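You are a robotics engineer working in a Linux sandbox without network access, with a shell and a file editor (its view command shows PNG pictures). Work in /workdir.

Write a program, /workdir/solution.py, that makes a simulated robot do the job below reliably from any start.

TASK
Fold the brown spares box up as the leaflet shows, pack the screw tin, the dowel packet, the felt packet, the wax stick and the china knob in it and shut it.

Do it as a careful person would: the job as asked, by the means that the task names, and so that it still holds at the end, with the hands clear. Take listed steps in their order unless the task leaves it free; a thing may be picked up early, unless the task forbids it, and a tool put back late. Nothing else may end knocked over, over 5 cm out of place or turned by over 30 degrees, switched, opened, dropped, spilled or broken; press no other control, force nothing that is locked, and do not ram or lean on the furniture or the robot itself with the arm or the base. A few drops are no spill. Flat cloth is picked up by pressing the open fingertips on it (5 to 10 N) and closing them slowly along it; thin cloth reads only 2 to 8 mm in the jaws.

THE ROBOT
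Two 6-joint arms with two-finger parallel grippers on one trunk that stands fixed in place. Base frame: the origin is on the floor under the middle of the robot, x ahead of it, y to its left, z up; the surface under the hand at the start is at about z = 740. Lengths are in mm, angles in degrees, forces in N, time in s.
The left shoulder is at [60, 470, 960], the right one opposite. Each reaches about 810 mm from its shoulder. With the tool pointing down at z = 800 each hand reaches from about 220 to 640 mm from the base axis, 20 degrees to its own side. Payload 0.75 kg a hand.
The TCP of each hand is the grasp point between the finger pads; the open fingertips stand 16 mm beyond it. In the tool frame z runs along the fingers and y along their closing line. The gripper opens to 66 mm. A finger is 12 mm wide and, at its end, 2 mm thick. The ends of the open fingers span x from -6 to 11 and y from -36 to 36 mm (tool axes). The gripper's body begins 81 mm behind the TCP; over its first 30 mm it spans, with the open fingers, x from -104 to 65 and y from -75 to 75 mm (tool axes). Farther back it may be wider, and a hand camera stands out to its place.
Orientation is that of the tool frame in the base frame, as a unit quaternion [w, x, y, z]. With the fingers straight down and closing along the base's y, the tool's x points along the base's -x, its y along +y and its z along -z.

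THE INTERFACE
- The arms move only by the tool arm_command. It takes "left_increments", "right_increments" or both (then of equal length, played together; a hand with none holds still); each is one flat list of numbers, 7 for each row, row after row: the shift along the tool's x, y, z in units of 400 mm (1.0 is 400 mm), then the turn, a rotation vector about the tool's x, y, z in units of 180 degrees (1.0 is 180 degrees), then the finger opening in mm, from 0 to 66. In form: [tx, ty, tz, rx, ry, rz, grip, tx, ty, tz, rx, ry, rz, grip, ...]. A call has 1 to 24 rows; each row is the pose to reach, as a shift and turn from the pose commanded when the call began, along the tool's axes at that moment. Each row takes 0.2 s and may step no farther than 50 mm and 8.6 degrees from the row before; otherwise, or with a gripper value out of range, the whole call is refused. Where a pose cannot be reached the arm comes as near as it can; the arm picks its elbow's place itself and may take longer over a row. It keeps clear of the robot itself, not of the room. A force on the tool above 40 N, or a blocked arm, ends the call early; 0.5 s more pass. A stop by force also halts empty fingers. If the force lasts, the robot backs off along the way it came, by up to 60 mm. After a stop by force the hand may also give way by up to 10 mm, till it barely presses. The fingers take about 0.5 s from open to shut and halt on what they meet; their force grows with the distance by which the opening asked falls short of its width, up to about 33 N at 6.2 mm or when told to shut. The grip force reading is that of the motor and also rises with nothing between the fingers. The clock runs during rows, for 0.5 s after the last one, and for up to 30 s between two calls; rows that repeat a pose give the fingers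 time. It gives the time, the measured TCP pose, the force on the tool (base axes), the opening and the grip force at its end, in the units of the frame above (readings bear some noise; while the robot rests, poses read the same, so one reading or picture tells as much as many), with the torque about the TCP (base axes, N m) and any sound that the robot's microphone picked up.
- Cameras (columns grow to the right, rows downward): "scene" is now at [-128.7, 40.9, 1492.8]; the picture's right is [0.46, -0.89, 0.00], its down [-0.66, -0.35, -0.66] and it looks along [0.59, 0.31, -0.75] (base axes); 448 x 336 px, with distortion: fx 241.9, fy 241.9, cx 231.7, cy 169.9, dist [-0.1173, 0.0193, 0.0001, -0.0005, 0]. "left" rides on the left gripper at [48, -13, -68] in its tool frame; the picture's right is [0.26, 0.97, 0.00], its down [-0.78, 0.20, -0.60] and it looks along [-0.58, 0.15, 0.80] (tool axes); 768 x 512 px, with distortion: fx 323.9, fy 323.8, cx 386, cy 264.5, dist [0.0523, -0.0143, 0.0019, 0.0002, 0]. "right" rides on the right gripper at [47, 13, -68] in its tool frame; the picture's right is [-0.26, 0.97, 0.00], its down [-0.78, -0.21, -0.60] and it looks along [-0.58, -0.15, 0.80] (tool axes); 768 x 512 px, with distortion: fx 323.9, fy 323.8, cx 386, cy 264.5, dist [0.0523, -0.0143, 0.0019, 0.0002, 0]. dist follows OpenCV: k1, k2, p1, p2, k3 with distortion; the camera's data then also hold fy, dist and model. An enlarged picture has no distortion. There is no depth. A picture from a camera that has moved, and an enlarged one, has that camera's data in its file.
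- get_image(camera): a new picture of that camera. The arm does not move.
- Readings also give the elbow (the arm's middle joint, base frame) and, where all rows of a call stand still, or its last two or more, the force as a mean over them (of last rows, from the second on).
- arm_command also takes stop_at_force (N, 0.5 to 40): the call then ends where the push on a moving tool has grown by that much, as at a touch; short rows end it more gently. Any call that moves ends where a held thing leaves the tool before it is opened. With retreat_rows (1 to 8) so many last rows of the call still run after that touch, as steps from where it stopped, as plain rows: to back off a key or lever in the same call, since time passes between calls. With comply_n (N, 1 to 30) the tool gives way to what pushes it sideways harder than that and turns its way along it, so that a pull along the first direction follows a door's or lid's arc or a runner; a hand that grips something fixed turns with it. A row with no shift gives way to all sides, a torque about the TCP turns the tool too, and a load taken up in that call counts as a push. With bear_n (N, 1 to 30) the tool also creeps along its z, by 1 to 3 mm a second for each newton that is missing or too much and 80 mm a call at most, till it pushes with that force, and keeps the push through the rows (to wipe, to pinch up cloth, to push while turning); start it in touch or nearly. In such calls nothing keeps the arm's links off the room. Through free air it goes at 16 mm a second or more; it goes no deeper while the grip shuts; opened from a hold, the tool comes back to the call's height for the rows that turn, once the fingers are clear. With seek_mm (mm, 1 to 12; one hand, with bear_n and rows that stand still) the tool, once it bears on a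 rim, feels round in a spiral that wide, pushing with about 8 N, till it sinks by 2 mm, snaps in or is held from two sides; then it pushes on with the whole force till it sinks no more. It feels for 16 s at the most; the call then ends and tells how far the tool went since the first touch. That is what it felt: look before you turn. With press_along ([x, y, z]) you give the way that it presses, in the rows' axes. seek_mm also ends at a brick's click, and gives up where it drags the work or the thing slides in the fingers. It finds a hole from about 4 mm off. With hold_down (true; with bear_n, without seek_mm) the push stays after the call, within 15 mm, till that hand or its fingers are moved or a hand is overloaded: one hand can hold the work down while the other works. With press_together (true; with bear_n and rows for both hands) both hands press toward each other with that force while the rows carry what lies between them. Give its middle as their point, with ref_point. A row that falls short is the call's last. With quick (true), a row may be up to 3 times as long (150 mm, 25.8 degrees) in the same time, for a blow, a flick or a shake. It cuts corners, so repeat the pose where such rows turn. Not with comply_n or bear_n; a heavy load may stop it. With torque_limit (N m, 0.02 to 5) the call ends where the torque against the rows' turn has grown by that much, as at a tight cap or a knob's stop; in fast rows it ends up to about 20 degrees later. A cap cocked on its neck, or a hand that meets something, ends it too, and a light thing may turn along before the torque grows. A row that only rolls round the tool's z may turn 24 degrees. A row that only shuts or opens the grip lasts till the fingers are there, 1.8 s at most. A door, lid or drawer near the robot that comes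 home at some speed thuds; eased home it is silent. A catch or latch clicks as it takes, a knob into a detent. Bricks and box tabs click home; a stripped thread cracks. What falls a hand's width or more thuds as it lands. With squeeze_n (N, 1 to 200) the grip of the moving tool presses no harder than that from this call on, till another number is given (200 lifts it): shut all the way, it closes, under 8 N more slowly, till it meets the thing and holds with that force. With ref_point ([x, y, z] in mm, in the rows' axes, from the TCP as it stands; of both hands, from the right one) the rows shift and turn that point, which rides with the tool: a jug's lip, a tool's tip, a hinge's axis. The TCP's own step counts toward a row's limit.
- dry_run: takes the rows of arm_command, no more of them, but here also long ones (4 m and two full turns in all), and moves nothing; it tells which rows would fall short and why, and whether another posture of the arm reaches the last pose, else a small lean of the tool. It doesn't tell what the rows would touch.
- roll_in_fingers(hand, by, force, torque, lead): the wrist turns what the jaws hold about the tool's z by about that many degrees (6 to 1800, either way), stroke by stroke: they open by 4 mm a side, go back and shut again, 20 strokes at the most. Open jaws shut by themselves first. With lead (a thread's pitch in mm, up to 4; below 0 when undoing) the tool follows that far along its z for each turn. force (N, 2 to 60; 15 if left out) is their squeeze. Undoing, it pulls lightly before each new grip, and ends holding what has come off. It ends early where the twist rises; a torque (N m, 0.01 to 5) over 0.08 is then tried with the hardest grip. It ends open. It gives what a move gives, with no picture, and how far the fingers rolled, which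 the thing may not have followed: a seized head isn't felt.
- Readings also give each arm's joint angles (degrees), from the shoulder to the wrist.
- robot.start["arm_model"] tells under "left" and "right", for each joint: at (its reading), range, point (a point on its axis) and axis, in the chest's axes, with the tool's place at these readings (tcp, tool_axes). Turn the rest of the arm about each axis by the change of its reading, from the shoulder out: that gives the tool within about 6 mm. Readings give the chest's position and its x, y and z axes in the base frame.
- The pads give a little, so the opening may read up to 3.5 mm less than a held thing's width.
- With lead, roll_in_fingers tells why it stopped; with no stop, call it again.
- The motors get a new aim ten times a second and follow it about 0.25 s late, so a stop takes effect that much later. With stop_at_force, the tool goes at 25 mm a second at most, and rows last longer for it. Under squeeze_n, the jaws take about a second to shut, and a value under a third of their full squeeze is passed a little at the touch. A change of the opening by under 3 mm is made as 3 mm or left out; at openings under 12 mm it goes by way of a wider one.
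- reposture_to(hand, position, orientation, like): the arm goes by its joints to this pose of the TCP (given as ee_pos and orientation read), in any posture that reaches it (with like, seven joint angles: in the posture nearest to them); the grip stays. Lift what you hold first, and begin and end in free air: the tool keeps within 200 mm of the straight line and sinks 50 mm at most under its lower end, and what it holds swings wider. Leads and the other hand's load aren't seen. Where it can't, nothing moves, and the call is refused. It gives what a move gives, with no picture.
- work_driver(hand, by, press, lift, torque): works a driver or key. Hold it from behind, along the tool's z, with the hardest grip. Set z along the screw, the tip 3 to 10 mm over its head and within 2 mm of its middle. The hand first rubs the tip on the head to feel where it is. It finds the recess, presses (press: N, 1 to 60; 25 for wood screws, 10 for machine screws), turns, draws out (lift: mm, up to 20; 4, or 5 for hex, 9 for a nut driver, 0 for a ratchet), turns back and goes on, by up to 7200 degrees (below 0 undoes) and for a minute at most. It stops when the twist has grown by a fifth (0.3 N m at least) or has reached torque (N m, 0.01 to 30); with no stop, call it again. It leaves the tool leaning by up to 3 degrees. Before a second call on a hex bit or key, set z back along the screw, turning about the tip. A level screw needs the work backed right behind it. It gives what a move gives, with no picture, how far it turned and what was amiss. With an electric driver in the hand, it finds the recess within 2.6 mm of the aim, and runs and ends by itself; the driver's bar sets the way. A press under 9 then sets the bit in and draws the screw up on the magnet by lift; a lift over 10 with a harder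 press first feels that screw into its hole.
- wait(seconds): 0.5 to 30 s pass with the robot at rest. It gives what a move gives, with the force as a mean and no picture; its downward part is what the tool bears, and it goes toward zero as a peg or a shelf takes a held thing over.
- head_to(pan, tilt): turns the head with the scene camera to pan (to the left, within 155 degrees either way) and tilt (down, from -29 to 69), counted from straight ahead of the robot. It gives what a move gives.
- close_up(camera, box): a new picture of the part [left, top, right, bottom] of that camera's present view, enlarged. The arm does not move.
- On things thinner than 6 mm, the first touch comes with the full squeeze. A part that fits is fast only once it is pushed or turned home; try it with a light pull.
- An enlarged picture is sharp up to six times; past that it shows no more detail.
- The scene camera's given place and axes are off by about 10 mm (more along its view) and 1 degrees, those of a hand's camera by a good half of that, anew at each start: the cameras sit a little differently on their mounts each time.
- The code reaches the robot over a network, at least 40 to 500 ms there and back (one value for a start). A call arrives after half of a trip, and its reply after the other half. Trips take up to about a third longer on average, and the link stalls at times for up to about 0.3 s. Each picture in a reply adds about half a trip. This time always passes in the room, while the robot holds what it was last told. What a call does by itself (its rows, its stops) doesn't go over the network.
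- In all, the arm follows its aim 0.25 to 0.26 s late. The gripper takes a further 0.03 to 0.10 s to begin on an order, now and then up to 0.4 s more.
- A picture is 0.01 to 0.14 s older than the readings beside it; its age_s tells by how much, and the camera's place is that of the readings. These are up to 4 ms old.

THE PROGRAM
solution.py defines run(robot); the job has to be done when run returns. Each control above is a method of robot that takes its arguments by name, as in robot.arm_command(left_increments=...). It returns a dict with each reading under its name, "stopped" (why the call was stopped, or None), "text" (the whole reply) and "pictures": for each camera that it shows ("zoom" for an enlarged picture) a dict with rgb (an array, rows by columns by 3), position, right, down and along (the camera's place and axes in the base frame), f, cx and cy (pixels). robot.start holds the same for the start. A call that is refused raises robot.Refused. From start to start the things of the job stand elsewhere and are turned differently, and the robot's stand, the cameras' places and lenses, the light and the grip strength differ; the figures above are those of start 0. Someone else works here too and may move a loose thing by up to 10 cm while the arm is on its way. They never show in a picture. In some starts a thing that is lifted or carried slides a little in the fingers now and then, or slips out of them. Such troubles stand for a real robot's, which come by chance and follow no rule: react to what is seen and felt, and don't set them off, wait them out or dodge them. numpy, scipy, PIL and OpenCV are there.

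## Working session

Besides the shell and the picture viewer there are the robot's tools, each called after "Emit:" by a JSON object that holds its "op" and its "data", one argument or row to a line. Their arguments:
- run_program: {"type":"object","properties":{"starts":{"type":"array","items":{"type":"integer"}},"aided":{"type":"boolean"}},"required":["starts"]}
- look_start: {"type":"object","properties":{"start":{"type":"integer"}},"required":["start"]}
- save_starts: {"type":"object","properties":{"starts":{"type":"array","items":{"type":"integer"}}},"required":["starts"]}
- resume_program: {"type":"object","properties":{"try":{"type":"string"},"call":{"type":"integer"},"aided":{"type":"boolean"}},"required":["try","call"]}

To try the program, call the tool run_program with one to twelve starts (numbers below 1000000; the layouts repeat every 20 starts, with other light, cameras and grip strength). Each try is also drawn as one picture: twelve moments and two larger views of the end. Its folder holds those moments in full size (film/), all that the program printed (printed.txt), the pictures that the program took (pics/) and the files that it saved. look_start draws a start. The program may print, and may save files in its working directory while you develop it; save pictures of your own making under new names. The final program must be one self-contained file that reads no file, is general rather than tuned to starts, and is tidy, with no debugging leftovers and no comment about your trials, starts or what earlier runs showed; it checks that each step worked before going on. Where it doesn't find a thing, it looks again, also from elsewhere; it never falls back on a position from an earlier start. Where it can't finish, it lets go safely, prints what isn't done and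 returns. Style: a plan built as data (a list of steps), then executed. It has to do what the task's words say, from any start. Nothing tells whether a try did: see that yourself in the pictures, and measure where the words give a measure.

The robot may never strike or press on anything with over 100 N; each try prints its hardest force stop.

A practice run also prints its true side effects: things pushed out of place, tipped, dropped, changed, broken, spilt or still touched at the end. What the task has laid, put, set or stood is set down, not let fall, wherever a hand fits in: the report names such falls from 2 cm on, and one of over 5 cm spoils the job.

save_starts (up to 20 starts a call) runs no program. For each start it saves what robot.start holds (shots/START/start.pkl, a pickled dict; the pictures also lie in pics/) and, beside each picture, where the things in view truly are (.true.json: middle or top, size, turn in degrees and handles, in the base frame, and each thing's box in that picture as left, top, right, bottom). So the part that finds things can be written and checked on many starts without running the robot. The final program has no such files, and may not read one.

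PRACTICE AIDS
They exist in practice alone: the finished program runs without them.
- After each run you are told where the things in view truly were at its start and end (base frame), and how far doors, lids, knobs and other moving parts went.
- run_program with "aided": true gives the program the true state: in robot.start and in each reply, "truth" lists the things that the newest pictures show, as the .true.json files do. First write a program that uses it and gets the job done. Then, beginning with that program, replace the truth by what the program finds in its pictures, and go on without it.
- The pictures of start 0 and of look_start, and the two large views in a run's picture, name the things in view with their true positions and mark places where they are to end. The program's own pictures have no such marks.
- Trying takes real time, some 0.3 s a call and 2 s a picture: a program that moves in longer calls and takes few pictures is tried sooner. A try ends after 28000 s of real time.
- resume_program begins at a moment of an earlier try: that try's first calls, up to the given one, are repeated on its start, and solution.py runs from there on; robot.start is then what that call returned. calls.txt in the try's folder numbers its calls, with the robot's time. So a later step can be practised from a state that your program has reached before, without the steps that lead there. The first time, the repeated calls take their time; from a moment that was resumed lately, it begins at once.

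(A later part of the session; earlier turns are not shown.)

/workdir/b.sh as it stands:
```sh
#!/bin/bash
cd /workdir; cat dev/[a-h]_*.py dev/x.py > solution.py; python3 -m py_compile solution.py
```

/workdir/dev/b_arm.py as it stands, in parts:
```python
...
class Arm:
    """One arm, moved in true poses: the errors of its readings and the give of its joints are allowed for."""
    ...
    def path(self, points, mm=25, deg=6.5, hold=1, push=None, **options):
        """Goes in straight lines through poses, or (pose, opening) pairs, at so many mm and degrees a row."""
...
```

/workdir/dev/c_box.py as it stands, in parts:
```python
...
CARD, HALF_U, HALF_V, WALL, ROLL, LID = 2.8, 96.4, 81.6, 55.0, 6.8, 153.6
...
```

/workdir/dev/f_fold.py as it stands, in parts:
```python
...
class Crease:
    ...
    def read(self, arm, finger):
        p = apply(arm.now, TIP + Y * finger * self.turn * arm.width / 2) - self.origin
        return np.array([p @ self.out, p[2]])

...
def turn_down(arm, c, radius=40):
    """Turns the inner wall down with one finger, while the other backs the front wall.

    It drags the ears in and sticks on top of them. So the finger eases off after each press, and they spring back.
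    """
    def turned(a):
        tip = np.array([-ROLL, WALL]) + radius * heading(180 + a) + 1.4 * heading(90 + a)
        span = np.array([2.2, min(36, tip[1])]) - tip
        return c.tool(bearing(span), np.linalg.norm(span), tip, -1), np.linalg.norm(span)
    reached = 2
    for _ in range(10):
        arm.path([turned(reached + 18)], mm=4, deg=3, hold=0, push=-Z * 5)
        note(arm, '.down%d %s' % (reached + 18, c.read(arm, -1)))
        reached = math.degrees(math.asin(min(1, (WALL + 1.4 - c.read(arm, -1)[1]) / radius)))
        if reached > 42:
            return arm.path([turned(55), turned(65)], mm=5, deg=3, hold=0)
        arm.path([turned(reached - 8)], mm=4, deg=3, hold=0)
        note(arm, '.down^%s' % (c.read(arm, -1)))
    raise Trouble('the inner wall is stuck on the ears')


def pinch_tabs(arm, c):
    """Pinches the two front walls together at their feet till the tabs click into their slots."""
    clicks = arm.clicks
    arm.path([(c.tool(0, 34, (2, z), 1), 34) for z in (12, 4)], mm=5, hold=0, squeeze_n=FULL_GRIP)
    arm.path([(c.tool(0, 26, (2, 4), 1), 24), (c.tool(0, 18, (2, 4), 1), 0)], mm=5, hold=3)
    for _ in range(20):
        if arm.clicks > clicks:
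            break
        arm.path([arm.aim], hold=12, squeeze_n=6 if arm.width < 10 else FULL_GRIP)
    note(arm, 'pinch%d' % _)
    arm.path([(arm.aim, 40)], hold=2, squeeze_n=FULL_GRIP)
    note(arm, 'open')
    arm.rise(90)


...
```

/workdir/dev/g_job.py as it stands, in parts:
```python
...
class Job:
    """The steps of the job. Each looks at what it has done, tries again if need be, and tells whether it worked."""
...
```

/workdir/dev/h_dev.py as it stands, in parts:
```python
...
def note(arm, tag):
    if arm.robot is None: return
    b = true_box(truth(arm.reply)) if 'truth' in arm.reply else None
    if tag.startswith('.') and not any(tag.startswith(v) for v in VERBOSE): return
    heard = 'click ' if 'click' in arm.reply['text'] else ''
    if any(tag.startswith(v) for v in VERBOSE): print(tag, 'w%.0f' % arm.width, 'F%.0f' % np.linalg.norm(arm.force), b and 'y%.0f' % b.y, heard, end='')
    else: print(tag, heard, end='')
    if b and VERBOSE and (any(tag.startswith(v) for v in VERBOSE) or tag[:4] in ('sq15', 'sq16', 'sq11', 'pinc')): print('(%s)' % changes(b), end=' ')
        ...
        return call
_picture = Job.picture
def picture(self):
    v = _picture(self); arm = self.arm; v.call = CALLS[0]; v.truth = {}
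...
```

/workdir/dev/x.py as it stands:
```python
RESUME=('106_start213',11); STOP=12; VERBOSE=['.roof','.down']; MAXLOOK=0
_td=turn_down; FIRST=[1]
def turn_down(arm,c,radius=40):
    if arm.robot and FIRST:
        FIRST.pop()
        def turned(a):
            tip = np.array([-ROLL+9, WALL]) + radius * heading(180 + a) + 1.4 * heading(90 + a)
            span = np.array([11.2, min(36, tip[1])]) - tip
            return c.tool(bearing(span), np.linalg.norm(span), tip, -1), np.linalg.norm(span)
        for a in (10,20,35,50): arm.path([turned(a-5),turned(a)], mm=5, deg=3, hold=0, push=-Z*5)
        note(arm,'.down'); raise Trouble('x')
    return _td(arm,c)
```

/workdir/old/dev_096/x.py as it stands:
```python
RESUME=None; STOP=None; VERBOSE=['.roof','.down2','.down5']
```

Emit:
{"op": "resume_program", "data": {
  "try": "106_start213",
  "call": 1039,
  "aided": true
}}

```text
start 213: the program ran to its end; ended at 1888 s after 205 calls; force stops 1, the hardest at 42 N; side effects: none; picture: runs/113_start213/film.png
truly, at the start (base frame, mm): brown spares box middle [463.0, 362.0, 741.0], turned 0.0 degrees; screw tin middle [513.0, -65.0, 753.0], turned 176.0 degrees; brown spares box inside top [463.0, 364.0, 743.0], turned 0.0 degrees; dowel packet middle [495.0, 29.0, 753.0], turned -178.0 degrees; felt packet middle [429.0, -57.0, 752.0], turned 168.0 degrees; wax stick middle [379.0, 37.0, 752.0], turned 171.0 degrees; china knob middle [351.0, -53.0, 756.0], turned 176.0 degrees; brown spares box front wall middle [464.0, 253.0, 741.0], turned to -0.0 degrees (shut 90.0, open 0.0); brown spares box left front ear middle [340.0, 253.0, 741.0], turned to -0.0 degrees (shut 90.0, open 0.0); brown spares box wall top middle [464.0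, 222.0, 741.0], turned to -0.0 degrees (shut 90.0, open 0.0); brown spares box left side middle [339.0, 361.0, 741.0], turned to 0.0 degrees (shut 90.0, open 0.0); brown spares box inner wall middle [465.0, 191.0, 741.0], turned to -0.0 degrees (shut 90.0, open 0.0); flat grey tray middle [434.0, -13.0, 745.0], turned 176.0 degrees; brown spares box right front ear middle [588.0, 255.0, 741.0], turned to -0.0 degrees (shut 90.0, open 0.0); brown spares box left back ear middle [339.0, 469.0, 741.0], turned to 0.0 degrees (shut 90.0, open 0.0); brown spares box back wall middle [463.0, 471.0, 741.0], turned to -0.0 degrees (shut 90.0, open 0.0)
truly, at the end (base frame, mm): brown spares box middle [447.0, 444.0, 742.0], turned 3.0 degrees; screw tin middle [513.0, -65.0, 753.0], turned 176.0 degrees; brown spares box inside top [447.0, 445.0, 743.0], turned 3.0 degrees; dowel packet middle [495.0, 29.0, 753.0], turned -178.0 degrees; felt packet middle [429.0, -57.0, 752.0], turned 168.0 degrees; wax stick middle [379.0, 37.0, 752.0], turned 171.0 degrees; china knob middle [351.0, -53.0, 756.0], turned 176.0 degrees; brown spares box inner wall middle [451.0, 347.0, 802.0], turned to 29.7 degrees (shut 90.0, open 0.0); brown spares box wall top middle [452.0, 324.0, 783.0], turned to 70.5 degrees (shut 90.0, open 0.0); brown spares box front wall middle [451.0, 342.0, 761.0], turned to 43.8 degrees (shut 90.0, open 0.0); brown spares box left front ear middle [382.0, 360.0, 771.0], turned to 85.4 degrees (shut 90.0, open 0.0); brown spares box right side middle [544.0, 448.0, 769.0], turned to 89.3 degrees (shut 90.0, open 0.0); brown spares box left side middle [349.0, 439.0, 769.0], turned to 86.8 degrees (shut 90.0, open 0.0); brown spares box right back ear middle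 [511.0, 530.0, 769.0], turned to 78.8 degrees (shut 90.0, open 0.0); box leaflet middle [750.0, 187.0, 873.0], turned -94.0 degrees; brown spares box left back ear middle [374.0, 522.0, 771.0], turned to 84.0 degrees (shut 90.0, open 0.0)
truly, parts that move: brown spares box front wall turns from 90 (shut) to 0 (open) degrees: -0 at the start, -0 to 79.9 on the way, 43.8 at the end; brown spares box left front ear turns from 90 (shut) to 0 (open) degrees: -0 at the start, -0 to 103.6 on the way, 85.4 at the end; brown spares box wall top turns from 90 (shut) to 0 (open) degrees: -0 at the start, -0 to 98.3 on the way, 70.5 at the end; brown spares box left side turns from 90 (shut) to 0 (open) degrees: 0 at the start, 0 to 92.1 on the way, 86.8 at the end; brown spares box inner wall turns from 90 (shut) to 0 (open) degrees: -0 at the start, -0.7 to 69.8 on the way, 29.7 at the end; brown spares box right front ear turns from 90 (shut) to 0 (open) degrees: -0 at the start, -0 to 88 on the way, 86 at the end; brown spares box left back ear turns from 90 (shut) to 0 (open) degrees: 0 at the start, 0 to 84.2 on the way, 84 at the end; brown spares box back wall turns from 90 (shut) to 0 (open) degrees: -0 at the start, -1.9 to 0.6 on the way, 0.1 at the end

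11@1039 .roof w52 F3 y418 (lfe=101 fw=76 wt=98 iw=3) Backing off from roll_over: stopped in row 4 (left hand): the force on the tool passed its limit at 42 N (the readings are from after the stop); the commanded pose is now the measured one
>ls=87 rs=91 lfe=90 fw=58 wt=90 iw=12 B+2+14+0 ERR iw:12/24| .roof w53 F4 y436 (ls=90 fw=69 wt=86 iw=24) .down20 [-42.9  48.3] w50 F22 y436 (fw=76 wt=56 iw=62) .down^[-49.4  55.2] w58 F3 y446 (lfe=87 fw=63 wt=73 iw=38) .down29 [-45.6  32.8] w53 F10 y445 (wt=54 iw=64) .down^[-47.4  34. ] w54 F1 y447 () .down54 [-43.6  31.7] w53 F23 y444 () .down^[-47.2  35.9] w53 F2 y449 () .down56 [-44.7  31.3] w53 F24 y446 () .down^[-45.2  35.4] w53 F5 y447 () .down56 [-42.7  30.2] w52 F24 y446 (wt=49 iw=70) .down^[-45.7  32.2] w52 F3 y453 (fw=58 wt=53 iw=66) .down58 [-38.6  25.4] w51 F15 y449 () pinch19 (ls=87 lfe=84 fw=33 wt=72 iw=29) open >ls=87 rs=90 fw=44 iw=7 B+0+31+0 ERR wt:90/71 iw:7/30| > ERR wt:90/71 iw:8/30| .roof w58 F4 y405 (fw=53 wt=62 iw=52) .down20 [-40.6  45.7] w56 F15 y405 (ls=90 lfe=90 wt=54 iw=66) .down^[-49.2  51.9] w56 F4 y422 (lfe=85 fw=44) .down33 [-42.4  30.3] w51 F9 y421 (wt=63 iw=60) .down^[-45.2  32.8] w51 F3 y424 () .down58 [-28.4  18.3] w31 F1 y436 (ls=87 fw=28 wt=68 iw=32) pinch19 (fw=46 wt=54 iw=23) open >ls=87 rs=90 fw=43 iw=7 B-0+32+1 ERR wt:90/71 iw:7/30| .roof w58 F4 y439 (fw=50 wt=62 iw=53) .down20 [-41.   46.3] w57 F17 y439 (ls=90 lfe=88 wt=60 iw=60) .down^[-48.7  52.7] w56 F4 y455 (ls=87 fw=44 iw=58) .down32 [-42.4  29.5] w50 F9 y456 (ls=91 fw=39 wt=64) pinch19 (ls=87 fw=44 wt=56 iw=24) open >ls=86 rs=90 fw=42 iw=8 B+1+29+1 ERR wt:90/70 iw:8/30| FAILED roll the front wall over the ears
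```

```bash
cd /workdir && python3 - <<'EOF'
s=open('dev/f_fold.py').read()
old=s[s.index("    reached = 2\n"):s.index("def pinch_tabs")]
new='''    for a in (13, 0):
        arm.path([turned(a)], mm=4, deg=3, hold=0, push=-Z * 5 * (a > 0))
        note(arm, '.down%d %s' % (a, c.read(arm, -1)))
    reached = 2
    for _ in range(12):
        arm.path([turned(reached + 18)], mm=4, deg=3, hold=0, push=-Z * 5)
        note(arm, '.down%d %s' % (reached + 18, c.read(arm, -1)))
        reached = math.degrees(math.asin(min(1, (WALL + 1.4 - c.read(arm, -1)[1]) / radius)))
        if reached > 42:
            break
        if np.linalg.norm(arm.force) > 16:
            arm.path([turned(reached - 3)], mm=4, deg=3, hold=0)
            note(arm, '.down^%s' % (c.read(arm, -1)))
    arm.path([turned(a) for a in (reached + 10, reached + 20) if a < 68] or [turned(65)], mm=5, deg=3, hold=0)


'''
open('dev/f_fold.py','w').write(s.replace(old,new))
open('dev/x.py','w').write('''RESUME=('106_start213',11); STOP=12; VERBOSE=['.roof','.down']; MAXLOOK=1
''')
EOF
./b.sh
```

```text
(no output)
```

Emit:
{"op": "resume_program", "data": {
  "try": "106_start213",
  "call": 1039,
  "aided": true
}}

```text
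start 213: the program ran to its end; ended at 1561 s after 42 calls; force stops 0; side effects: none; picture: runs/114_start213/film.png
truly, at the start (base frame, mm): brown spares box middle [463.0, 362.0, 741.0], turned 0.0 degrees; screw tin middle [513.0, -65.0, 753.0], turned 176.0 degrees; brown spares box inside top [463.0, 364.0, 743.0], turned 0.0 degrees; dowel packet middle [495.0, 29.0, 753.0], turned -178.0 degrees; felt packet middle [429.0, -57.0, 752.0], turned 168.0 degrees; wax stick middle [379.0, 37.0, 752.0], turned 171.0 degrees; china knob middle [351.0, -53.0, 756.0], turned 176.0 degrees; brown spares box front wall middle [464.0, 253.0, 741.0], turned to -0.0 degrees (shut 90.0, open 0.0); brown spares box left front ear middle [340.0, 253.0, 741.0], turned to -0.0 degrees (shut 90.0, open 0.0); brown spares box wall top middle [464.0, 222.0, 741.0], turned to -0.0 degrees (shut 90.0, open 0.0); brown spares box left side middle [339.0, 361.0, 741.0], turned to 0.0 degrees (shut 90.0, open 0.0); brown spares box inner wall middle [465.0, 191.0, 741.0], turned to -0.0 degrees (shut 90.0, open 0.0); flat grey tray middle [434.0, -13.0, 745.0], turned 176.0 degrees; brown spares box right front ear middle [588.0, 255.0, 741.0], turned to -0.0 degrees (shut 90.0, open 0.0); brown spares box left back ear middle [339.0, 469.0, 741.0], turned to 0.0 degrees (shut 90.0, open 0.0); brown spares box back wall middle [463.0, 471.0, 741.0], turned to -0.0 degrees (shut 90.0, open 0.0)
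truly, at the end (base frame, mm): brown spares box middle [437.0, 426.0, 742.0], turned 0.0 degrees; screw tin middle [513.0, -65.0, 753.0], turned 176.0 degrees; brown spares box inside top [437.0, 428.0, 743.0], turned 0.0 degrees; dowel packet middle [495.0, 29.0, 753.0], turned -178.0 degrees; felt packet middle [429.0, -57.0, 752.0], turned 168.0 degrees; wax stick middle [379.0, 37.0, 752.0], turned 171.0 degrees; china knob middle [351.0, -53.0, 756.0], turned 176.0 degrees; brown spares box wall top middle [437.0, 348.0, 796.0], turned to 94.2 degrees (shut 90.0, open 0.0); brown spares box front wall middle [437.0, 345.0, 769.0], turned to 89.5 degrees (shut 90.0, open 0.0); brown spares box inner wall middle [437.0, 352.0, 769.0], turned to 85.1 degrees (shut 90.0, open 0.0); brown spares box left side middle [341.0, 427.0, 769.0], turned to 89.7 degrees (shut 90.0, open 0.0); brown spares box right side middle [534.0, 426.0, 769.0], turned to 90.6 degrees (shut 90.0, open 0.0); brown spares box left back ear middle [371.0, 508.0, 769.0], turned to 84.2 degrees (shut 90.0, open 0.0); brown spares box right back ear middle [505.0, 510.0, 769.0], turned to 79.0 degrees (shut 90.0, open 0.0); brown spares box back wall middle [438.0, 536.0, 742.0], turned to -0.0 degrees (shut 90.0, open 0.0); brown spares box lid middle [439.0, 640.0, 741.0], turned to -0.0 degrees (shut 90.0, open 0.0)
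truly, parts that move: brown spares box front wall turns from 90 (shut) to 0 (open) degrees: -0 at the start, -0 to 89.9 on the way, 89.5 at the end; brown spares box left front ear turns from 90 (shut) to 0 (open) degrees: -0 at the start, -0 to 106.5 on the way, 89.6 at the end; brown spares box wall top turns from 90 (shut) to 0 (open) degrees: -0 at the start, -0 to 98.6 on the way, 94.2 at the end; brown spares box left side turns from 90 (shut) to 0 (open) degrees: 0 at the start, 0 to 91.8 on the way, 89.7 at the end; brown spares box inner wall turns from 90 (shut) to 0 (open) degrees: -0 at the start, -0.7 to 108.9 on the way, 85.1 at the end; brown spares box right front ear turns from 90 (shut) to 0 (open) degrees: -0 at the start, -0 to 89.6 on the way, 89.6 at the end; brown spares box left back ear turns from 90 (shut) to 0 (open) degrees: 0 at the start, 0 to 84.2 on the way, 84.2 at the end; brown spares box back wall turns from 90 (shut) to 0 (open) degrees: -0 at the start, -0 to -0 on the way, -0 at the end

11@1039 .roof w52 F4 y418 (lfe=101 fw=76 wt=99 iw=2) .down13 [-40.5  51.8] w50 F16 y418 (ls=92 lfe=106 fw=80 wt=90 iw=17) .down0 [-46.3  56.2] w52 F4 y424 (lfe=90 wt=96 iw=6) .down20 [-44.6  41. ] w48 F10 y424 (wt=67 iw=57) .down40 [-38.9  28. ] w39 F3 y419 (fw=87 wt=87 iw=49) pinch11 click (wt=81 iw=99) open >lfe=90 fw=90 wt=90 iw=90 B-1+15+0| press 
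12@1081
```

```bash
cd /workdir && python3 - <<'EOF'
s=open('dev/f_fold.py').read()
old=s[s.index("    for a in (13, 0):\n"):s.index("def pinch_tabs")]
new='''    arm.path([turned(13)], mm=4, deg=3, hold=0, push=-Z * 5)
    note(arm, '.down')
    arm.path([turned(0)], mm=4, deg=3, hold=0)
    note(arm, '.down^')
    reached = 2
    for _ in range(12):
        arm.path([turned(reached + 18)], mm=4, deg=3, hold=0, push=-Z * 5)
        reached = math.degrees(math.asin(min(1, (WALL + 1.4 - c.read(arm, -1)[1]) / radius)))
        note(arm, '.down%d' % reached)
        if reached > 42:
            break
        if np.linalg.norm(arm.force) > 16:
            arm.path([turned(reached - 3)], mm=4, deg=3, hold=0)
    arm.path([turned(55), turned(65)], mm=5, deg=3, hold=0)


'''
s=s.replace(old,new).replace("It drags the ears in and sticks on top of them. So the finger eases off after each press, and they spring back.","The wall drags the ears in and sticks on top of them, so the finger eases off now and then and lets them spring back.")
open('dev/f_fold.py','w').write(s)
s=open('dev/h_dev.py').read()
s=s.replace("_picture = Job.picture\n","""_heed = Arm.heed
def heed(self, reply):
    if reply['stopped'] and 'held thing' not in reply['stopped']:
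        import traceback
        print('STOP', [(f.name, f.lineno) for f in traceback.extract_stack()[-6:-2] if f.name not in ('path', 'send', 'attempt')], 'extra%.0f' % self.extra_press, self.force, np.array(reply['left_ft_force']), end=' ')
    return _heed(self, reply)
Arm.heed = heed
_picture = Job.picture
""")
open('dev/h_dev.py','w').write(s)
open('dev/x.py','w').write("RESUME=None; STOP=None; VERBOSE=['.roof','.down']; MAXLOOK=0\n")
EOF
./b.sh
```

```text
(no output)
```

Emit:
{"op": "run_program", "data": {
  "starts": [220,227,229,234,236,237,238,239],
  "aided": true
}}

```text
start 220: the program ran to its end; ended at 2457 s after 1575 calls; force stops 0; side effects: none; picture: runs/115_start220/film.png
truly, at the start (base frame, mm): brown spares box middle [469.0, 388.0, 741.0], turned 36.0 degrees; screw tin middle [464.0, 103.0, 753.0], turned -92.0 degrees; brown spares box inside top [468.0, 389.0, 743.0], turned 36.0 degrees; dowel packet middle [371.0, 82.0, 753.0], turned -86.0 degrees; felt packet middle [458.0, 19.0, 752.0], turned -100.0 degrees; wax stick middle [366.0, -34.0, 752.0], turned -97.0 degrees; china knob middle [457.0, -59.0, 756.0], turned -92.0 degrees; flat grey tray middle [414.0, 22.0, 745.0], turned -92.0 degrees; brown spares box left side middle [369.0, 315.0, 741.0], turned to 0.0 degrees (shut 90.0, open 0.0); brown spares box back wall middle [404.0, 476.0, 741.0], turned to -0.0 degrees (shut 90.0, open 0.0); brown spares box left back ear middle [305.0, 402.0, 741.0], turned to 0.0 degrees (shut 90.0, open 0.0); brown spares box front wall middle [533.0, 300.0, 741.0], turned to -0.0 degrees (shut 90.0, open 0.0); brown spares box left front ear middle [432.0, 228.0, 741.0], turned to -0.0 degrees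 (shut 90.0, open 0.0); brown spares box wall top middle [551.0, 275.0, 741.0], turned to -0.0 degrees (shut 90.0, open 0.0); brown spares box right side middle [569.0, 461.0, 741.0], turned to -0.0 degrees (shut 90.0, open 0.0); brown spares box right back ear middle [506.0, 548.0, 741.0], turned to 0.0 degrees (shut 90.0, open 0.0)
truly, at the end (base frame, mm): brown spares box back wall middle [443.0, 489.0, 769.0], turned to 88.0 degrees (shut 90.0, open 0.0); brown spares box lid middle [444.0, 414.0, 796.0], turned to 92.0 degrees (shut 90.0, open 0.0); brown spares box left lid wing middle [352.0, 408.0, 775.0], turned to 88.2 degrees (shut 90.0, open 0.0); brown spares box left side middle [347.0, 405.0, 769.0], turned to 89.3 degrees (shut 90.0, open 0.0); brown spares box wall top middle [446.0, 328.0, 797.0], turned to 90.4 degrees (shut 90.0, open 0.0); brown spares box right lid wing middle [536.0, 412.0, 775.0], turned to 90.8 degrees (shut 90.0, open 0.0); brown spares box lid flap middle [446.0, 336.0, 773.0], turned to 87.8 degrees (shut 90.0, open 0.0); brown spares box right side middle [541.0, 408.0, 769.0], turned to 89.3 degrees (shut 90.0, open 0.0); brown spares box front wall middle [446.0, 325.0, 769.0], turned to 89.5 degrees (shut 90.0, open 0.0)
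truly, parts that move: brown spares box left side turns from 90 (shut) to 0 (open) degrees: 0 at the start, 0 to 147 on the way, 89.3 at the end; brown spares box back wall turns from 90 (shut) to 0 (open) degrees: -0 at the start, -0.2 to 88 on the way, 88 at the end; brown spares box left back ear turns from 90 (shut) to 0 (open) degrees: 0 at the start, -28.1 to 142.2 on the way, 89.5 at the end; brown spares box front wall turns from 90 (shut) to 0 (open) degrees: -0 at the start, -0.1 to 117.2 on the way, 89.5 at the end; brown spares box left front ear turns from 90 (shut) to 0 (open) degrees: -0 at the start, -28.1 to 153.4 on the way, 89.6 at the end; brown spares box wall top turns from 90 (shut) to 0 (open) degrees: -0 at the start, -0 to 152.9 on the way, 90.4 at the end; brown spares box right side turns from 90 (shut) to 0 (open) degrees: -0 at the start, -0 to 148.1 on the way, 89.3 at the end; brown spares box right back ear turns from 90 (shut) to 0 (open) degrees: 0 at the start, -27.3 to 143.6 on the way, 89.5 at the end

0@0 
1@1 calibrated 0.82 
2@56 L >ls=11| sq62 >ls=33| sq121 >ls=68| >| sq153 (ls=147 lfe=-28 lbe=-28) >ls=86 lfe=-13 lbe=-13 B+10-0+0| L >rs=23 B-10+1-0| sq79 >rs=39 B-21+4-1| [t5 m25]sq122 >rs=71 B-8+1-1| >| [t5 m25]sq163 (ls=85 rs=148 lfe=-13 rfe=-27 lbe=-13 rbe=-27) >rs=87 rfe=-10 rbe=-10 B-18+1-1| 
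3@368 ear147 >ls=76 lbe=81| 
4@404 ear149 >rs=74 rbe=84| 
5@440 ear139 >lfe=82| 
6@475 ear136 >rs=81 rfe=83| 
7@510 L >wt=11 B-0+10-1| >| sq58 >wt=22| sq73 >wt=29 B-2+14-1| sq84 >wt=39 B-3+10-1| >| sq122 >wt=65| sq150 (ls=78 rs=80 lfe=93 rfe=93 lbe=80 rbe=82 wt=153 iw=5) >wt=88| 
8@748 L >fw=21 B-1+11-1| sq75 >fw=33 wt=83| >| sq115 (ls=50 rs=50 lfe=153 rfe=154 fw=117 wt=53 iw=-2) >ls=69 rs=71 lfe=108 rfe=87 fw=62 wt=70| 
9@869 sq94 >ls=83 lfe=96 rfe=92| sq95 >ls=83| 
10@924 sq95 >ls=87 rs=88 lfe=92 B-9+1-0| 
11@953 .roof w53 F4 y423 (ls=89 rs=89 lfe=103 rfe=101 fw=83 wt=94 iw=3) .down w50 F20 y424 (lfe=106 fw=86 iw=9) .down^ w52 F4 y435 (lfe=94 rfe=92 fw=80 iw=3) .down22 w48 F13 y435 (fw=83 wt=81 iw=38) .down44 w41 F3 y431 (lfe=90 fw=88 wt=97) pinch6 click (wt=80 iw=100) open >fw=90 wt=90 iw=90 B+1+14+0 ERR wt:90/81| press 
12@990 >| L >lf=24 B+1-15+0| sq121 >lf=71| 
13@1085 >| L >llw=31| sq122 >llw=67| sq149 >rbe=79 llw=88| 
14@1207 L >rlw=30| sq122 >rlw=72| sq149 >rlw=92| 
15@1313 >lf=88 ERR lf:88/70| >rbe=83 bw=28 ld=4 llw=93 lf=71| press 
16@1362 sc1.0 do1.0 fe1.0 wa1.0 ch0.7 tr0.9 
17@1375 sc1.0 held48 sc1.0 
18@1399 do1.0 held33 do1.0 
19@1423 fe1.0 held39 fe1.0 
20@1447 wa1.0 held22 wa1.0 
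21@1471 rim2.7 ch0.9 tr1.0 ch0.9 held29 ch1.0 
22@1515 rim2.7 tr0.9 
23@1536 >llw=88 lf=65| >bw=87 ld=87 lf=88 ERR ld:87/92| 
24@1574 
25@1575

start 227: the program ran to its end; ended at 1618 s after 1091 calls; force stops 2, the hardest at 40 N; side effects: none; picture: runs/115_start227/film.png
truly, at the start (base frame, mm): brown spares box middle [423.0, 401.0, 741.0], turned 30.0 degrees; screw tin middle [457.0, 99.0, 753.0], turned -93.0 degrees; brown spares box inside top [423.0, 403.0, 743.0], turned 30.0 degrees; dowel packet middle [363.0, 80.0, 753.0], turned -87.0 degrees; felt packet middle [450.0, 15.0, 752.0], turned -101.0 degrees; wax stick middle [357.0, -36.0, 752.0], turned -98.0 degrees; china knob middle [447.0, -63.0, 756.0], turned -93.0 degrees; brown spares box front wall middle [478.0, 306.0, 741.0], turned to -0.0 degrees (shut 90.0, open 0.0); brown spares box wall top middle [493.0, 280.0, 741.0], turned to -0.0 degrees (shut 90.0, open 0.0); brown spares box left side middle [316.0, 339.0, 741.0], turned to 0.0 degrees (shut 90.0, open 0.0); brown spares box left front ear middle [370.0, 246.0, 741.0], turned to -0.0 degrees (shut 90.0, open 0.0); brown spares box inner wall middle [508.0, 253.0, 741.0], turned to -0.0 degrees (shut 90.0, open 0.0); brown spares box right side middle [531.0, 463.0, 741.0], turned to -0.0 degrees (shut 90.0, open 0.0); brown spares box back wall middle [369.0, 496.0, 741.0], turned to -0.0 degrees (shut 90.0, open 0.0); brown spares box right front ear middle [585.0, 370.0, 741.0], turned to -0.0 degrees (shut 90.0, open 0.0); brown spares box left back ear middle [262.0, 432.0, 741.0], turned to 0.0 degrees (shut 90.0, open 0.0)
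truly, at the end (base frame, mm): brown spares box middle [383.0, 526.0, 742.0], turned 29.0 degrees; screw tin middle [457.0, 99.0, 753.0], turned -93.0 degrees; brown spares box inside top [383.0, 528.0, 743.0], turned 29.0 degrees; dowel packet middle [363.0, 80.0, 753.0], turned -87.0 degrees; felt packet middle [450.0, 15.0, 752.0], turned -101.0 degrees; wax stick middle [357.0, -36.0, 752.0], turned -98.0 degrees; china knob middle [447.0, -63.0, 756.0], turned -93.0 degrees; brown spares box inner wall middle [432.0, 437.0, 791.0], turned to 46.9 degrees (shut 90.0, open 0.0); brown spares box left front ear middle [362.0, 424.0, 770.0], turned to 87.5 degrees (shut 90.0, open 0.0); brown spares box wall top middle [445.0, 415.0, 775.0], turned to 72.3 degrees (shut 90.0, open 0.0); brown spares box left side middle [298.0, 479.0, 769.0], turned to 87.9 degrees (shut 90.0, open 0.0); brown spares box front wall middle [434.0, 434.0, 757.0], turned to 33.4 degrees (shut 90.0, open 0.0); brown spares box left back ear middle [283.0, 567.0, 770.0], turned to 77.9 degrees (shut 90.0, open 0.0); brown spares box right side middle [469.0, 573.0, 769.0], turned to 87.5 degrees (shut 90.0, open 0.0); brown spares box right back ear middle [404.0, 632.0, 770.0], turned to 80.3 degrees (shut 90.0, open 0.0); brown spares box back wall middle [331.0, 622.0, 742.0], turned to -0.0 degrees (shut 90.0, open 0.0)
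truly, parts that move: brown spares box front wall turns from 90 (shut) to 0 (open) degrees: -0 at the start, -0.1 to 116.8 on the way, 33.4 at the end; brown spares box wall top turns from 90 (shut) to 0 (open) degrees: -0 at the start, -0 to 150.2 on the way, 72.3 at the end; brown spares box left side turns from 90 (shut) to 0 (open) degrees: 0 at the start, 0 to 151.1 on the way, 87.9 at the end; brown spares box left front ear turns from 90 (shut) to 0 (open) degrees: -0 at the start, -44.7 to 153.3 on the way, 87.5 at the end; brown spares box inner wall turns from 90 (shut) to 0 (open) degrees: -0 at the start, -1.8 to 93.7 on the way, 46.9 at the end; brown spares box right side turns from 90 (shut) to 0 (open) degrees: -0 at the start, -0 to 149 on the way, 87.5 at the end; brown spares box back wall turns from 90 (shut) to 0 (open) degrees: -0 at the start, -1.2 to 0.1 on the way, -0 at the end; brown spares box right front ear turns from 90 (shut) to 0 (open) degrees: -0 at the start, -29.3 to 154.1 on the way, 87.3 at the end

0@0 
1@1 calibrated 0.77 
2@60 L >rs=19 B-12-4-0| STOP [('squeeze', 1080), ('bear', 328)] extra-3 [-0.9  0.  23.8] [-2.5 -2.   6.1] Backing off from squeeze: stopped in row 6 (left hand): the force on the tool passed its limit at 40 N (the readings are from after the stop); the commanded pose is now the measured one
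>rs=32 B-16-7-1| sq122 >rs=69 B-8-2-1| [t0 m14]>| [t5 m25]sq163 (rs=149 rfe=-29 rbe=-30) >rs=88 rfe=-11 rbe=-12 B-16+0-1| >| L >ls=21 B+11+1+1| sq76 >ls=37| sq122 >ls=70| sq152 (ls=151 rs=86 lfe=-45 rfe=-11 lbe=-45 rbe=-11) >ls=87 lfe=-20 lbe=-19 B+9+1+0| >| 
3@390 ear141 >ls=81 lbe=78| 
4@426 ear149 >rs=75 rbe=81| 
5@462 ear138 >lfe=80| 
6@497 ear137 >rs=81 rfe=82| 
7@532 L >wt=12| sq60 >wt=17| sq66 >wt=29| sq83 >wt=36| >| sq90 >wt=49| sq150 (ls=81 rs=80 lfe=89 rfe=89 lbe=78 rbe=81 wt=150) >wt=88 B-2+8-1| 
8@743 L >fw=11 B-2+11-1| sq61 >fw=21| sq74 >fw=34 wt=82 B-3+9-1| >| sq114 (ls=51 rs=51 lfe=153 rfe=154 fw=117 wt=53) >ls=73 rs=67 lfe=75 rfe=96 fw=60 wt=72| 
9@893 sq94 >ls=88 rs=71 lfe=95 rfe=92| 
10@921 sq95 >rs=88 lfe=90| 
11@950 .roof w53 F4 y448 (ls=89 rs=89 lfe=98 rfe=99 fw=82 wt=94 iw=3) .down w50 F17 y449 (fw=85 iw=13) .down^ w53 F4 y458 (lfe=89 rfe=90 fw=81 iw=3) .down26 w47 F7 y458 (fw=84 wt=82 iw=39) .down45 w39 F2 y457 (fw=88 wt=97) pinch19 (wt=76 iw=94) open >ls=90 rs=91 fw=87 wt=90 iw=97 B+8+12+1 ERR wt:90/76| press STOP [('work', 1514), ('pinch_again', 1208)] extra0 [ 0.6 -0.1  1.1] [2.  0.6 3.4] Backing off from pinch_again: stopped in row 7 (left hand): the force on the tool passed its limit at 40 N (the readings are from after the stop); the commanded pose is now the measured one
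>ls=90 rs=91 fw=87 iw=98 B+11+6+0 ERR wt:90/77 iw:98/92| press pinch19 (rfe=87 fw=33 wt=71 iw=47) open >ls=70 rs=88 rbe=94 fw=73 iw=93 B-132-72-17 q0.19 ERR ls:70/88 rbe:94/80 fw:73/33 wt:90/72 iw:93/47 xy-64,-152| >ls=87 rs=91 lbe=59 rbe=115 fw=71 wt=50 iw=7 B-134-133-25 q0.24 ERR lbe:59/78 rbe:115/80 fw:71/33 wt:50/72 iw:7/47 xy-66,-213| RAISED the box does not look as it should
FAILED roll the front wall over the ears

start 229: the program ran to its end; ended at 2958 s after 1739 calls; force stops 2, the hardest at 46 N; side effects: none; picture: runs/115_start229/film.png
truly, at the start (base frame, mm): brown spares box middle [380.0, 404.0, 741.0], turned 23.0 degrees; screw tin middle [378.0, -69.0, 753.0], turned 113.0 degrees; brown spares box inside top [379.0, 405.0, 743.0], turned 23.0 degrees; dowel packet middle [453.0, -11.0, 753.0], turned 119.0 degrees; felt packet middle [347.0, 10.0, 752.0], turned 105.0 degrees; wax stick middle [408.0, 96.0, 752.0], turned 108.0 degrees; china knob middle [314.0, 81.0, 756.0], turned 113.0 degrees; brown spares box left front ear middle [308.0, 256.0, 741.0], turned to -0.0 degrees (shut 90.0, open 0.0); brown spares box front wall middle [423.0, 303.0, 741.0], turned to -0.0 degrees (shut 90.0, open 0.0); brown spares box wall top middle [435.0, 275.0, 741.0], turned to -0.0 degrees (shut 90.0, open 0.0); brown spares box inner wall middle [447.0, 247.0, 741.0], turned to -0.0 degrees (shut 90.0, open 0.0); flat grey tray middle [388.0, 25.0, 745.0], turned 113.0 degrees; brown spares box left side middle [266.0, 355.0, 741.0], turned to 0.0 degrees (shut 90.0, open 0.0); brown spares box right front ear middle [536.0, 353.0, 741.0], turned to -0.0 degrees (shut 90.0, open 0.0); brown spares box right side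 middle [494.0, 452.0, 741.0], turned to -0.0 degrees (shut 90.0, open 0.0); brown spares box left back ear middle [223.0, 454.0, 741.0], turned to 0.0 degrees (shut 90.0, open 0.0)
truly, at the end (base frame, mm): brown spares box lid middle [400.0, 425.0, 796.0], turned to 91.4 degrees (shut 90.0, open 0.0); brown spares box back wall middle [398.0, 501.0, 769.0], turned to 88.9 degrees (shut 90.0, open 0.0); brown spares box left lid wing middle [307.0, 419.0, 775.0], turned to 88.8 degrees (shut 90.0, open 0.0); brown spares box left side middle [303.0, 416.0, 769.0], turned to 89.3 degrees (shut 90.0, open 0.0); brown spares box wall top middle [402.0, 340.0, 797.0], turned to 89.7 degrees (shut 90.0, open 0.0); brown spares box right lid wing middle [492.0, 424.0, 775.0], turned to 89.2 degrees (shut 90.0, open 0.0); brown spares box right side middle [497.0, 421.0, 769.0], turned to 89.3 degrees (shut 90.0, open 0.0); brown spares box lid flap middle [402.0, 348.0, 773.0], turned to 88.5 degrees (shut 90.0, open 0.0); brown spares box front wall middle [402.0, 337.0, 769.0], turned to 89.5 degrees (shut 90.0, open 0.0)
truly, parts that move: brown spares box left front ear turns from 90 (shut) to 0 (open) degrees: -0 at the start, -27.9 to 151.8 on the way, 89.6 at the end; brown spares box front wall turns from 90 (shut) to 0 (open) degrees: -0 at the start, -0.1 to 110.4 on the way, 89.5 at the end; brown spares box wall top turns from 90 (shut) to 0 (open) degrees: -0 at the start, -0 to 152.9 on the way, 89.7 at the end; brown spares box inner wall turns from 90 (shut) to 0 (open) degrees: -0 at the start, -2 to 103.3 on the way, 89.5 at the end; brown spares box left side turns from 90 (shut) to 0 (open) degrees: 0 at the start, 0 to 146.9 on the way, 89.3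 at the end; brown spares box right front ear turns from 90 (shut) to 0 (open) degrees: -0 at the start, -34.4 to 152 on the way, 89.6 at the end; brown spares box right side turns from 90 (shut) to 0 (open) degrees: -0 at the start, -0 to 150.2 on the way, 89.3 at the end; brown spares box left back ear turns from 90 (shut) to 0 (open) degrees: 0 at the start, -27.9 to 143.1 on the way, 89.5 at the end

0@0 
1@1 calibrated 0.78 
2@60 L >rs=14| sq66 >rs=27 B-10-1+0| sq85 >rs=48| sq159 (rs=144 rfe=-16 rbe=-16) >rs=82 B-11-3-1| >| [t5 m24]sq164 (rs=150 rfe=-34 rbe=-35) >rs=89 rfe=-15 rbe=-16 B-19+2-1| >| [t0 m15]L >ls=22 B+9+1+1| sq77 >ls=42| sq122 >ls=70| sq152 (ls=127 rs=88 rfe=-15 rbe=-15) >ls=74 B+29+0+3| [t0 m13]>| sq153 (ls=147 lfe=-28 lbe=-28) STOP [('work', 1514), ('squeeze', 1084)] extra-7 [-10.9   1.4  21. ] [-3.1 -0.8  0.5] Backing off from squeeze: stopped in row 8 (left hand): the force on the tool passed its limit at 40 N (the readings are from after the stop); the commanded pose is now the measured one
>ls=86 lfe=-12 lbe=-12 B+15-0+1| 
3@456 ear148 >ls=75 lbe=81| 
4@492 ear147 >rs=83 rbe=82| 
5@528 ear136 >lfe=82| 
6@563 ear142 >rfe=83| 
7@598 L >wt=7 B-0+14-1| sq54 >wt=17 B-3+9-0| sq66 >wt=29| [t0 m15]>| sq80 >wt=41| sq122 >wt=65 B-2+8-0| sq150 (ls=78 rs=82 lfe=94 rfe=94 lbe=81 rbe=81 wt=153 iw=7) >wt=89| 
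8@813 L >fw=17 B-1+18-1| [t0 m13]>| sq69 >fw=30| sq88 >ls=80 lfe=93 fw=46 wt=75| sq119 (ls=59 rs=59 lfe=149 rfe=149 fw=110 wt=58 iw=-2) >ls=69 rs=74 lfe=103 rfe=87 fw=60 B+0+16-1| 
9@965 sq95 STOP [('work', 1514), ('squeeze', 1084)] extra-3 [-11.8  -0.1  25.6] [-2.4 -1.  11.7] Backing off from squeeze: stopped in row 2 (left hand): the force on the tool passed its limit at 46 N (the readings are from after the stop); the commanded pose is now the measured one
>ls=83 lfe=96| sq95 >ls=83| 
10@1020 sq95 >ls=87 rs=90 lfe=90 rfe=92| 
11@1048 .roof w53 F4 y457 (ls=90 rs=90 lfe=103 rfe=92 fw=82 wt=96 iw=3) .down w51 F21 y458 (rfe=89 wt=91 iw=14) .down^ w54 F2 y466 (lfe=95 wt=96 iw=4) .down19 w49 F16 y467 (wt=81 iw=37) .down38 w41 F4 y463 (lfe=90 fw=88 wt=90 iw=40) .down58 w32 F6 y461 (wt=98 iw=49) pinch4 click (wt=81 iw=100) open >fw=90 wt=90 iw=90 B+4+15+0| press 
12@1086 >| L >lf=4| L >lf=34| sq122 >lf=72| 
13@1216 >| L >llw=5| L >llw=33| sq122 >llw=70| sq150 (wt=94 iw=85 llw=154 lf=70) >llw=89| 
14@1376 L >rlw=13| sq74 >rlw=39| sq150 (llw=89 rlw=158) >rlw=90| 
15@1479 >lf=76| >bw=28 ld=3 lf=71| press 
16@1528 sc1.0 do1.0 fe1.0 wa1.0 ch1.0 tr1.0 
17@1541 rim2.4 sc1.0 do1.0 fe1.0 wa1.0 ch1.0 tr1.0 sc1.0 held48 sc1.0 
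18@1586 do1.0 held33 do1.0 
19@1610 fe1.0 held39 fe1.0 
20@1633 wa1.0 held22 wa1.0 
21@1656 ch1.0 held29 ch1.0 
22@1679 rim2.4 tr1.0 
23@1700 >| >bw=88 ld=87 lf=88 ERR ld:87/91| 
24@1738 
25@1739

start 234: the program ran to its end; ended at 3114 s after 1840 calls; force stops 0; side effects: none; picture: runs/115_start234/film.png
truly, at the start (base frame, mm): brown spares box middle [429.0, 404.0, 741.0], turned -11.0 degrees; screw tin middle [460.0, 99.0, 753.0], turned -87.0 degrees; brown spares box inside top [429.0, 406.0, 743.0], turned -11.0 degrees; dowel packet middle [369.0, 69.0, 753.0], turned -81.0 degrees; felt packet middle [462.0, 14.0, 752.0], turned -95.0 degrees; wax stick middle [375.0, -47.0, 752.0], turned -92.0 degrees; china knob middle [468.0, -64.0, 756.0], turned -87.0 degrees; brown spares box back wall middle [449.0, 512.0, 741.0], turned to -0.0 degrees (shut 90.0, open 0.0); brown spares box left side middle [306.0, 427.0, 741.0], turned to 0.0 degrees (shut 90.0, open 0.0); brown spares box left back ear middle [326.0, 533.0, 741.0], turned to 0.0 degrees (shut 90.0, open 0.0); brown spares box front wall middle [409.0, 297.0, 741.0], turned to -0.0 degrees (shut 90.0, open 0.0); brown spares box right side middle [551.0, 382.0, 741.0], turned to 0.0 degrees (shut 90.0, open 0.0); brown spares box left front ear middle [287.0, 321.0, 741.0], turned to -0.0 degrees (shut 90.0, open 0.0); brown spares box right back ear middle [570.0, 487.0, 741.0], turned to 0.0 degrees (shut 90.0, open 0.0); brown spares box wall top middle [403.0, 267.0, 741.0], turned to -0.0 degrees (shut 90.0, open 0.0); brown spares box lid middle [468.0, 614.0, 741.0], turned to 0.0 degrees (shut 90.0, open 0.0)
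truly, at the end (base frame, mm): brown spares box lid middle [444.0, 434.0, 798.0], turned to 91.6 degrees (shut 90.0, open 0.0); brown spares box left lid wing middle [351.0, 430.0, 776.0], turned to 88.0 degrees (shut 90.0, open 0.0); brown spares box back wall middle [444.0, 509.0, 769.0], turned to 87.6 degrees (shut 90.0, open 0.0); brown spares box left side middle [347.0, 427.0, 769.0], turned to 89.3 degrees (shut 90.0, open 0.0); brown spares box wall top middle [443.0, 348.0, 796.0], turned to 91.6 degrees (shut 90.0, open 0.0); brown spares box lid flap middle [443.0, 356.0, 775.0], turned to 88.1 degrees (shut 90.0, open 0.0); brown spares box inner wall middle [443.0, 352.0, 769.0], turned to 87.7 degrees (shut 90.0, open 0.0); brown spares box front wall middle [443.0, 345.0, 769.0], turned to 89.5 degrees (shut 90.0, open 0.0); brown spares box right side middle [541.0, 426.0, 769.0], turned to 89.3 degrees (shut 90.0, open 0.0)
truly, parts that move: brown spares box back wall turns from 90 (shut) to 0 (open) degrees: -0 at the start, -0.2 to 87.6 on the way, 87.6 at the end; brown spares box left side turns from 90 (shut) to 0 (open) degrees: 0 at the start, 0 to 148.4 on the way, 89.3 at the end; brown spares box left back ear turns from 90 (shut) to 0 (open) degrees: 0 at the start, -28.3 to 143.8 on the way, 89.5 at the end; brown spares box front wall turns from 90 (shut) to 0 (open) degrees: -0 at the start, -0.1 to 111.6 on the way, 89.5 at the end; brown spares box right side turns from 90 (shut) to 0 (open) degrees: 0 at the start, 0 to 149.1 on the way, 89.3 at the end; brown spares box left front ear turns from 90 (shut) to 0 (open) degrees: -0 at the start, -28 to 151.1 on the way, 89.6 at the end; brown spares box right back ear turns from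 90 (shut) to 0 (open) degrees: 0 at the start, -30.3 to 143.6 on the way, 89.4 at the end; brown spares box wall top turns from 90 (shut) to 0 (open) degrees: -0 at the start, -0 to 148.3 on the way, 91.6 at the end

0@0 
1@1 calibrated 0.92 
2@56 [t5 m22]L >rs=18 B-12+4-1| [t5 m18]sq71 >rs=33 B-8+2-1| [t10 m25]sq121 >rs=70| [t0 m14]>| [t5 m25]sq163 (rs=144 rfe=-18 rbe=-18) >rs=85 rfe=-4 rbe=-4 B-24+3-2| [t5 m21]sq164 (rs=149 rfe=-30 rbe=-30) >rs=89 rfe=-13 rbe=-13 B-20-0-0| >| L >ls=23 B+10+1+1| sq78 >ls=38| sq122 >ls=69| sq152 (ls=143 rs=87 lfe=-20 rfe=-12 lbe=-20 rbe=-12) >ls=83 lfe=-6 lbe=-6 B+21+2+1| >| sq155 (ls=148 lfe=-28 lbe=-28) >ls=87 lfe=-12 lbe=-12 B+19-0+1| >| 
3@478 ear148 >ls=77 lbe=82| 
4@514 ear149 >rs=79 rbe=83| 
5@550 ear139 >lfe=82| 
6@585 ear142 >rfe=84| 
7@620 L >wt=8 B-0+12-0| sq55 >wt=18| sq67 >wt=29| sq83 >wt=42| >| sq122 >wt=66 B-2+9-0| sq150 (ls=78 rs=80 lfe=91 rfe=91 lbe=82 rbe=82 wt=148 iw=8) >wt=86| 
8@836 L >fw=6 B-1+12-1| L >fw=19 B+0+12-0| >| sq70 >fw=32| sq115 (lfe=117 rfe=122 fw=94 wt=69 iw=-1) >lfe=100 fw=52 wt=71 B-0+15-1| sq120 >ls=70 rs=73 rbe=79 fw=59 B+1+16-0| 
9@1028 sq94 >ls=84 lfe=89 rfe=90| sq94 >ls=84| 
10@1083 sq95 >rs=89 B-9+1-0| 
11@1112 .roof w53 F4 y482 (ls=89 rs=89 lfe=95 rfe=91 fw=80 wt=95 iw=3) .down w50 F14 y483 (ls=92 lfe=98 rfe=95 fw=84 wt=90 iw=19) .down^ w54 F2 y491 (lfe=89 rfe=89 fw=78 wt=94 iw=7) .down25 w48 F8 y491 (lfe=92 rfe=92 fw=83 wt=76 iw=46) .down44 w39 F4 y486 (fw=88 wt=97 iw=37) pinch19 (wt=78 iw=102) open click >ls=90 fw=90 wt=90 iw=90 B+2+16+1 q0.70| press 
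12@1163 >| L >lf=3| L >lf=31 B+2-8+1| sq121 >lf=71| 
13@1294 >| L >llw=11| sq71 >llw=37| sq150 (wt=94 iw=86 llw=154 lf=70) >llw=87| 
14@1416 L >rlw=5| L >rlw=32| sq122 >rlw=68| sq149 >rlw=88| 
15@1559 >| [t0 m14]>rbe=83 bw=27 ld=4| press 
16@1608 sc1.0 do1.0 fe1.0 wa1.0 ch0.9 tr1.0 
17@1621 sc1.0 held48 sc1.0 
18@1645 do1.0 held0 Backing off from move_part: the dowel packet is not between the fingers
do1.0 do1.0 held33 do1.0 
19@1688 fe1.0 held39 fe1.0 
20@1712 wa1.0 held22 wa1.0 
21@1736 rim2.7 ch1.0 tr0.9 ch1.0 held29 ch1.0 
22@1780 rim2.7 tr1.0 
23@1801 >| >bw=87 ld=91 ERR lf:70/88| 
24@1839 
25@1840

start 236: the program ran to its end; ended at 2669 s after 1607 calls; force stops 0; side effects: none; picture: runs/115_start236/film.png
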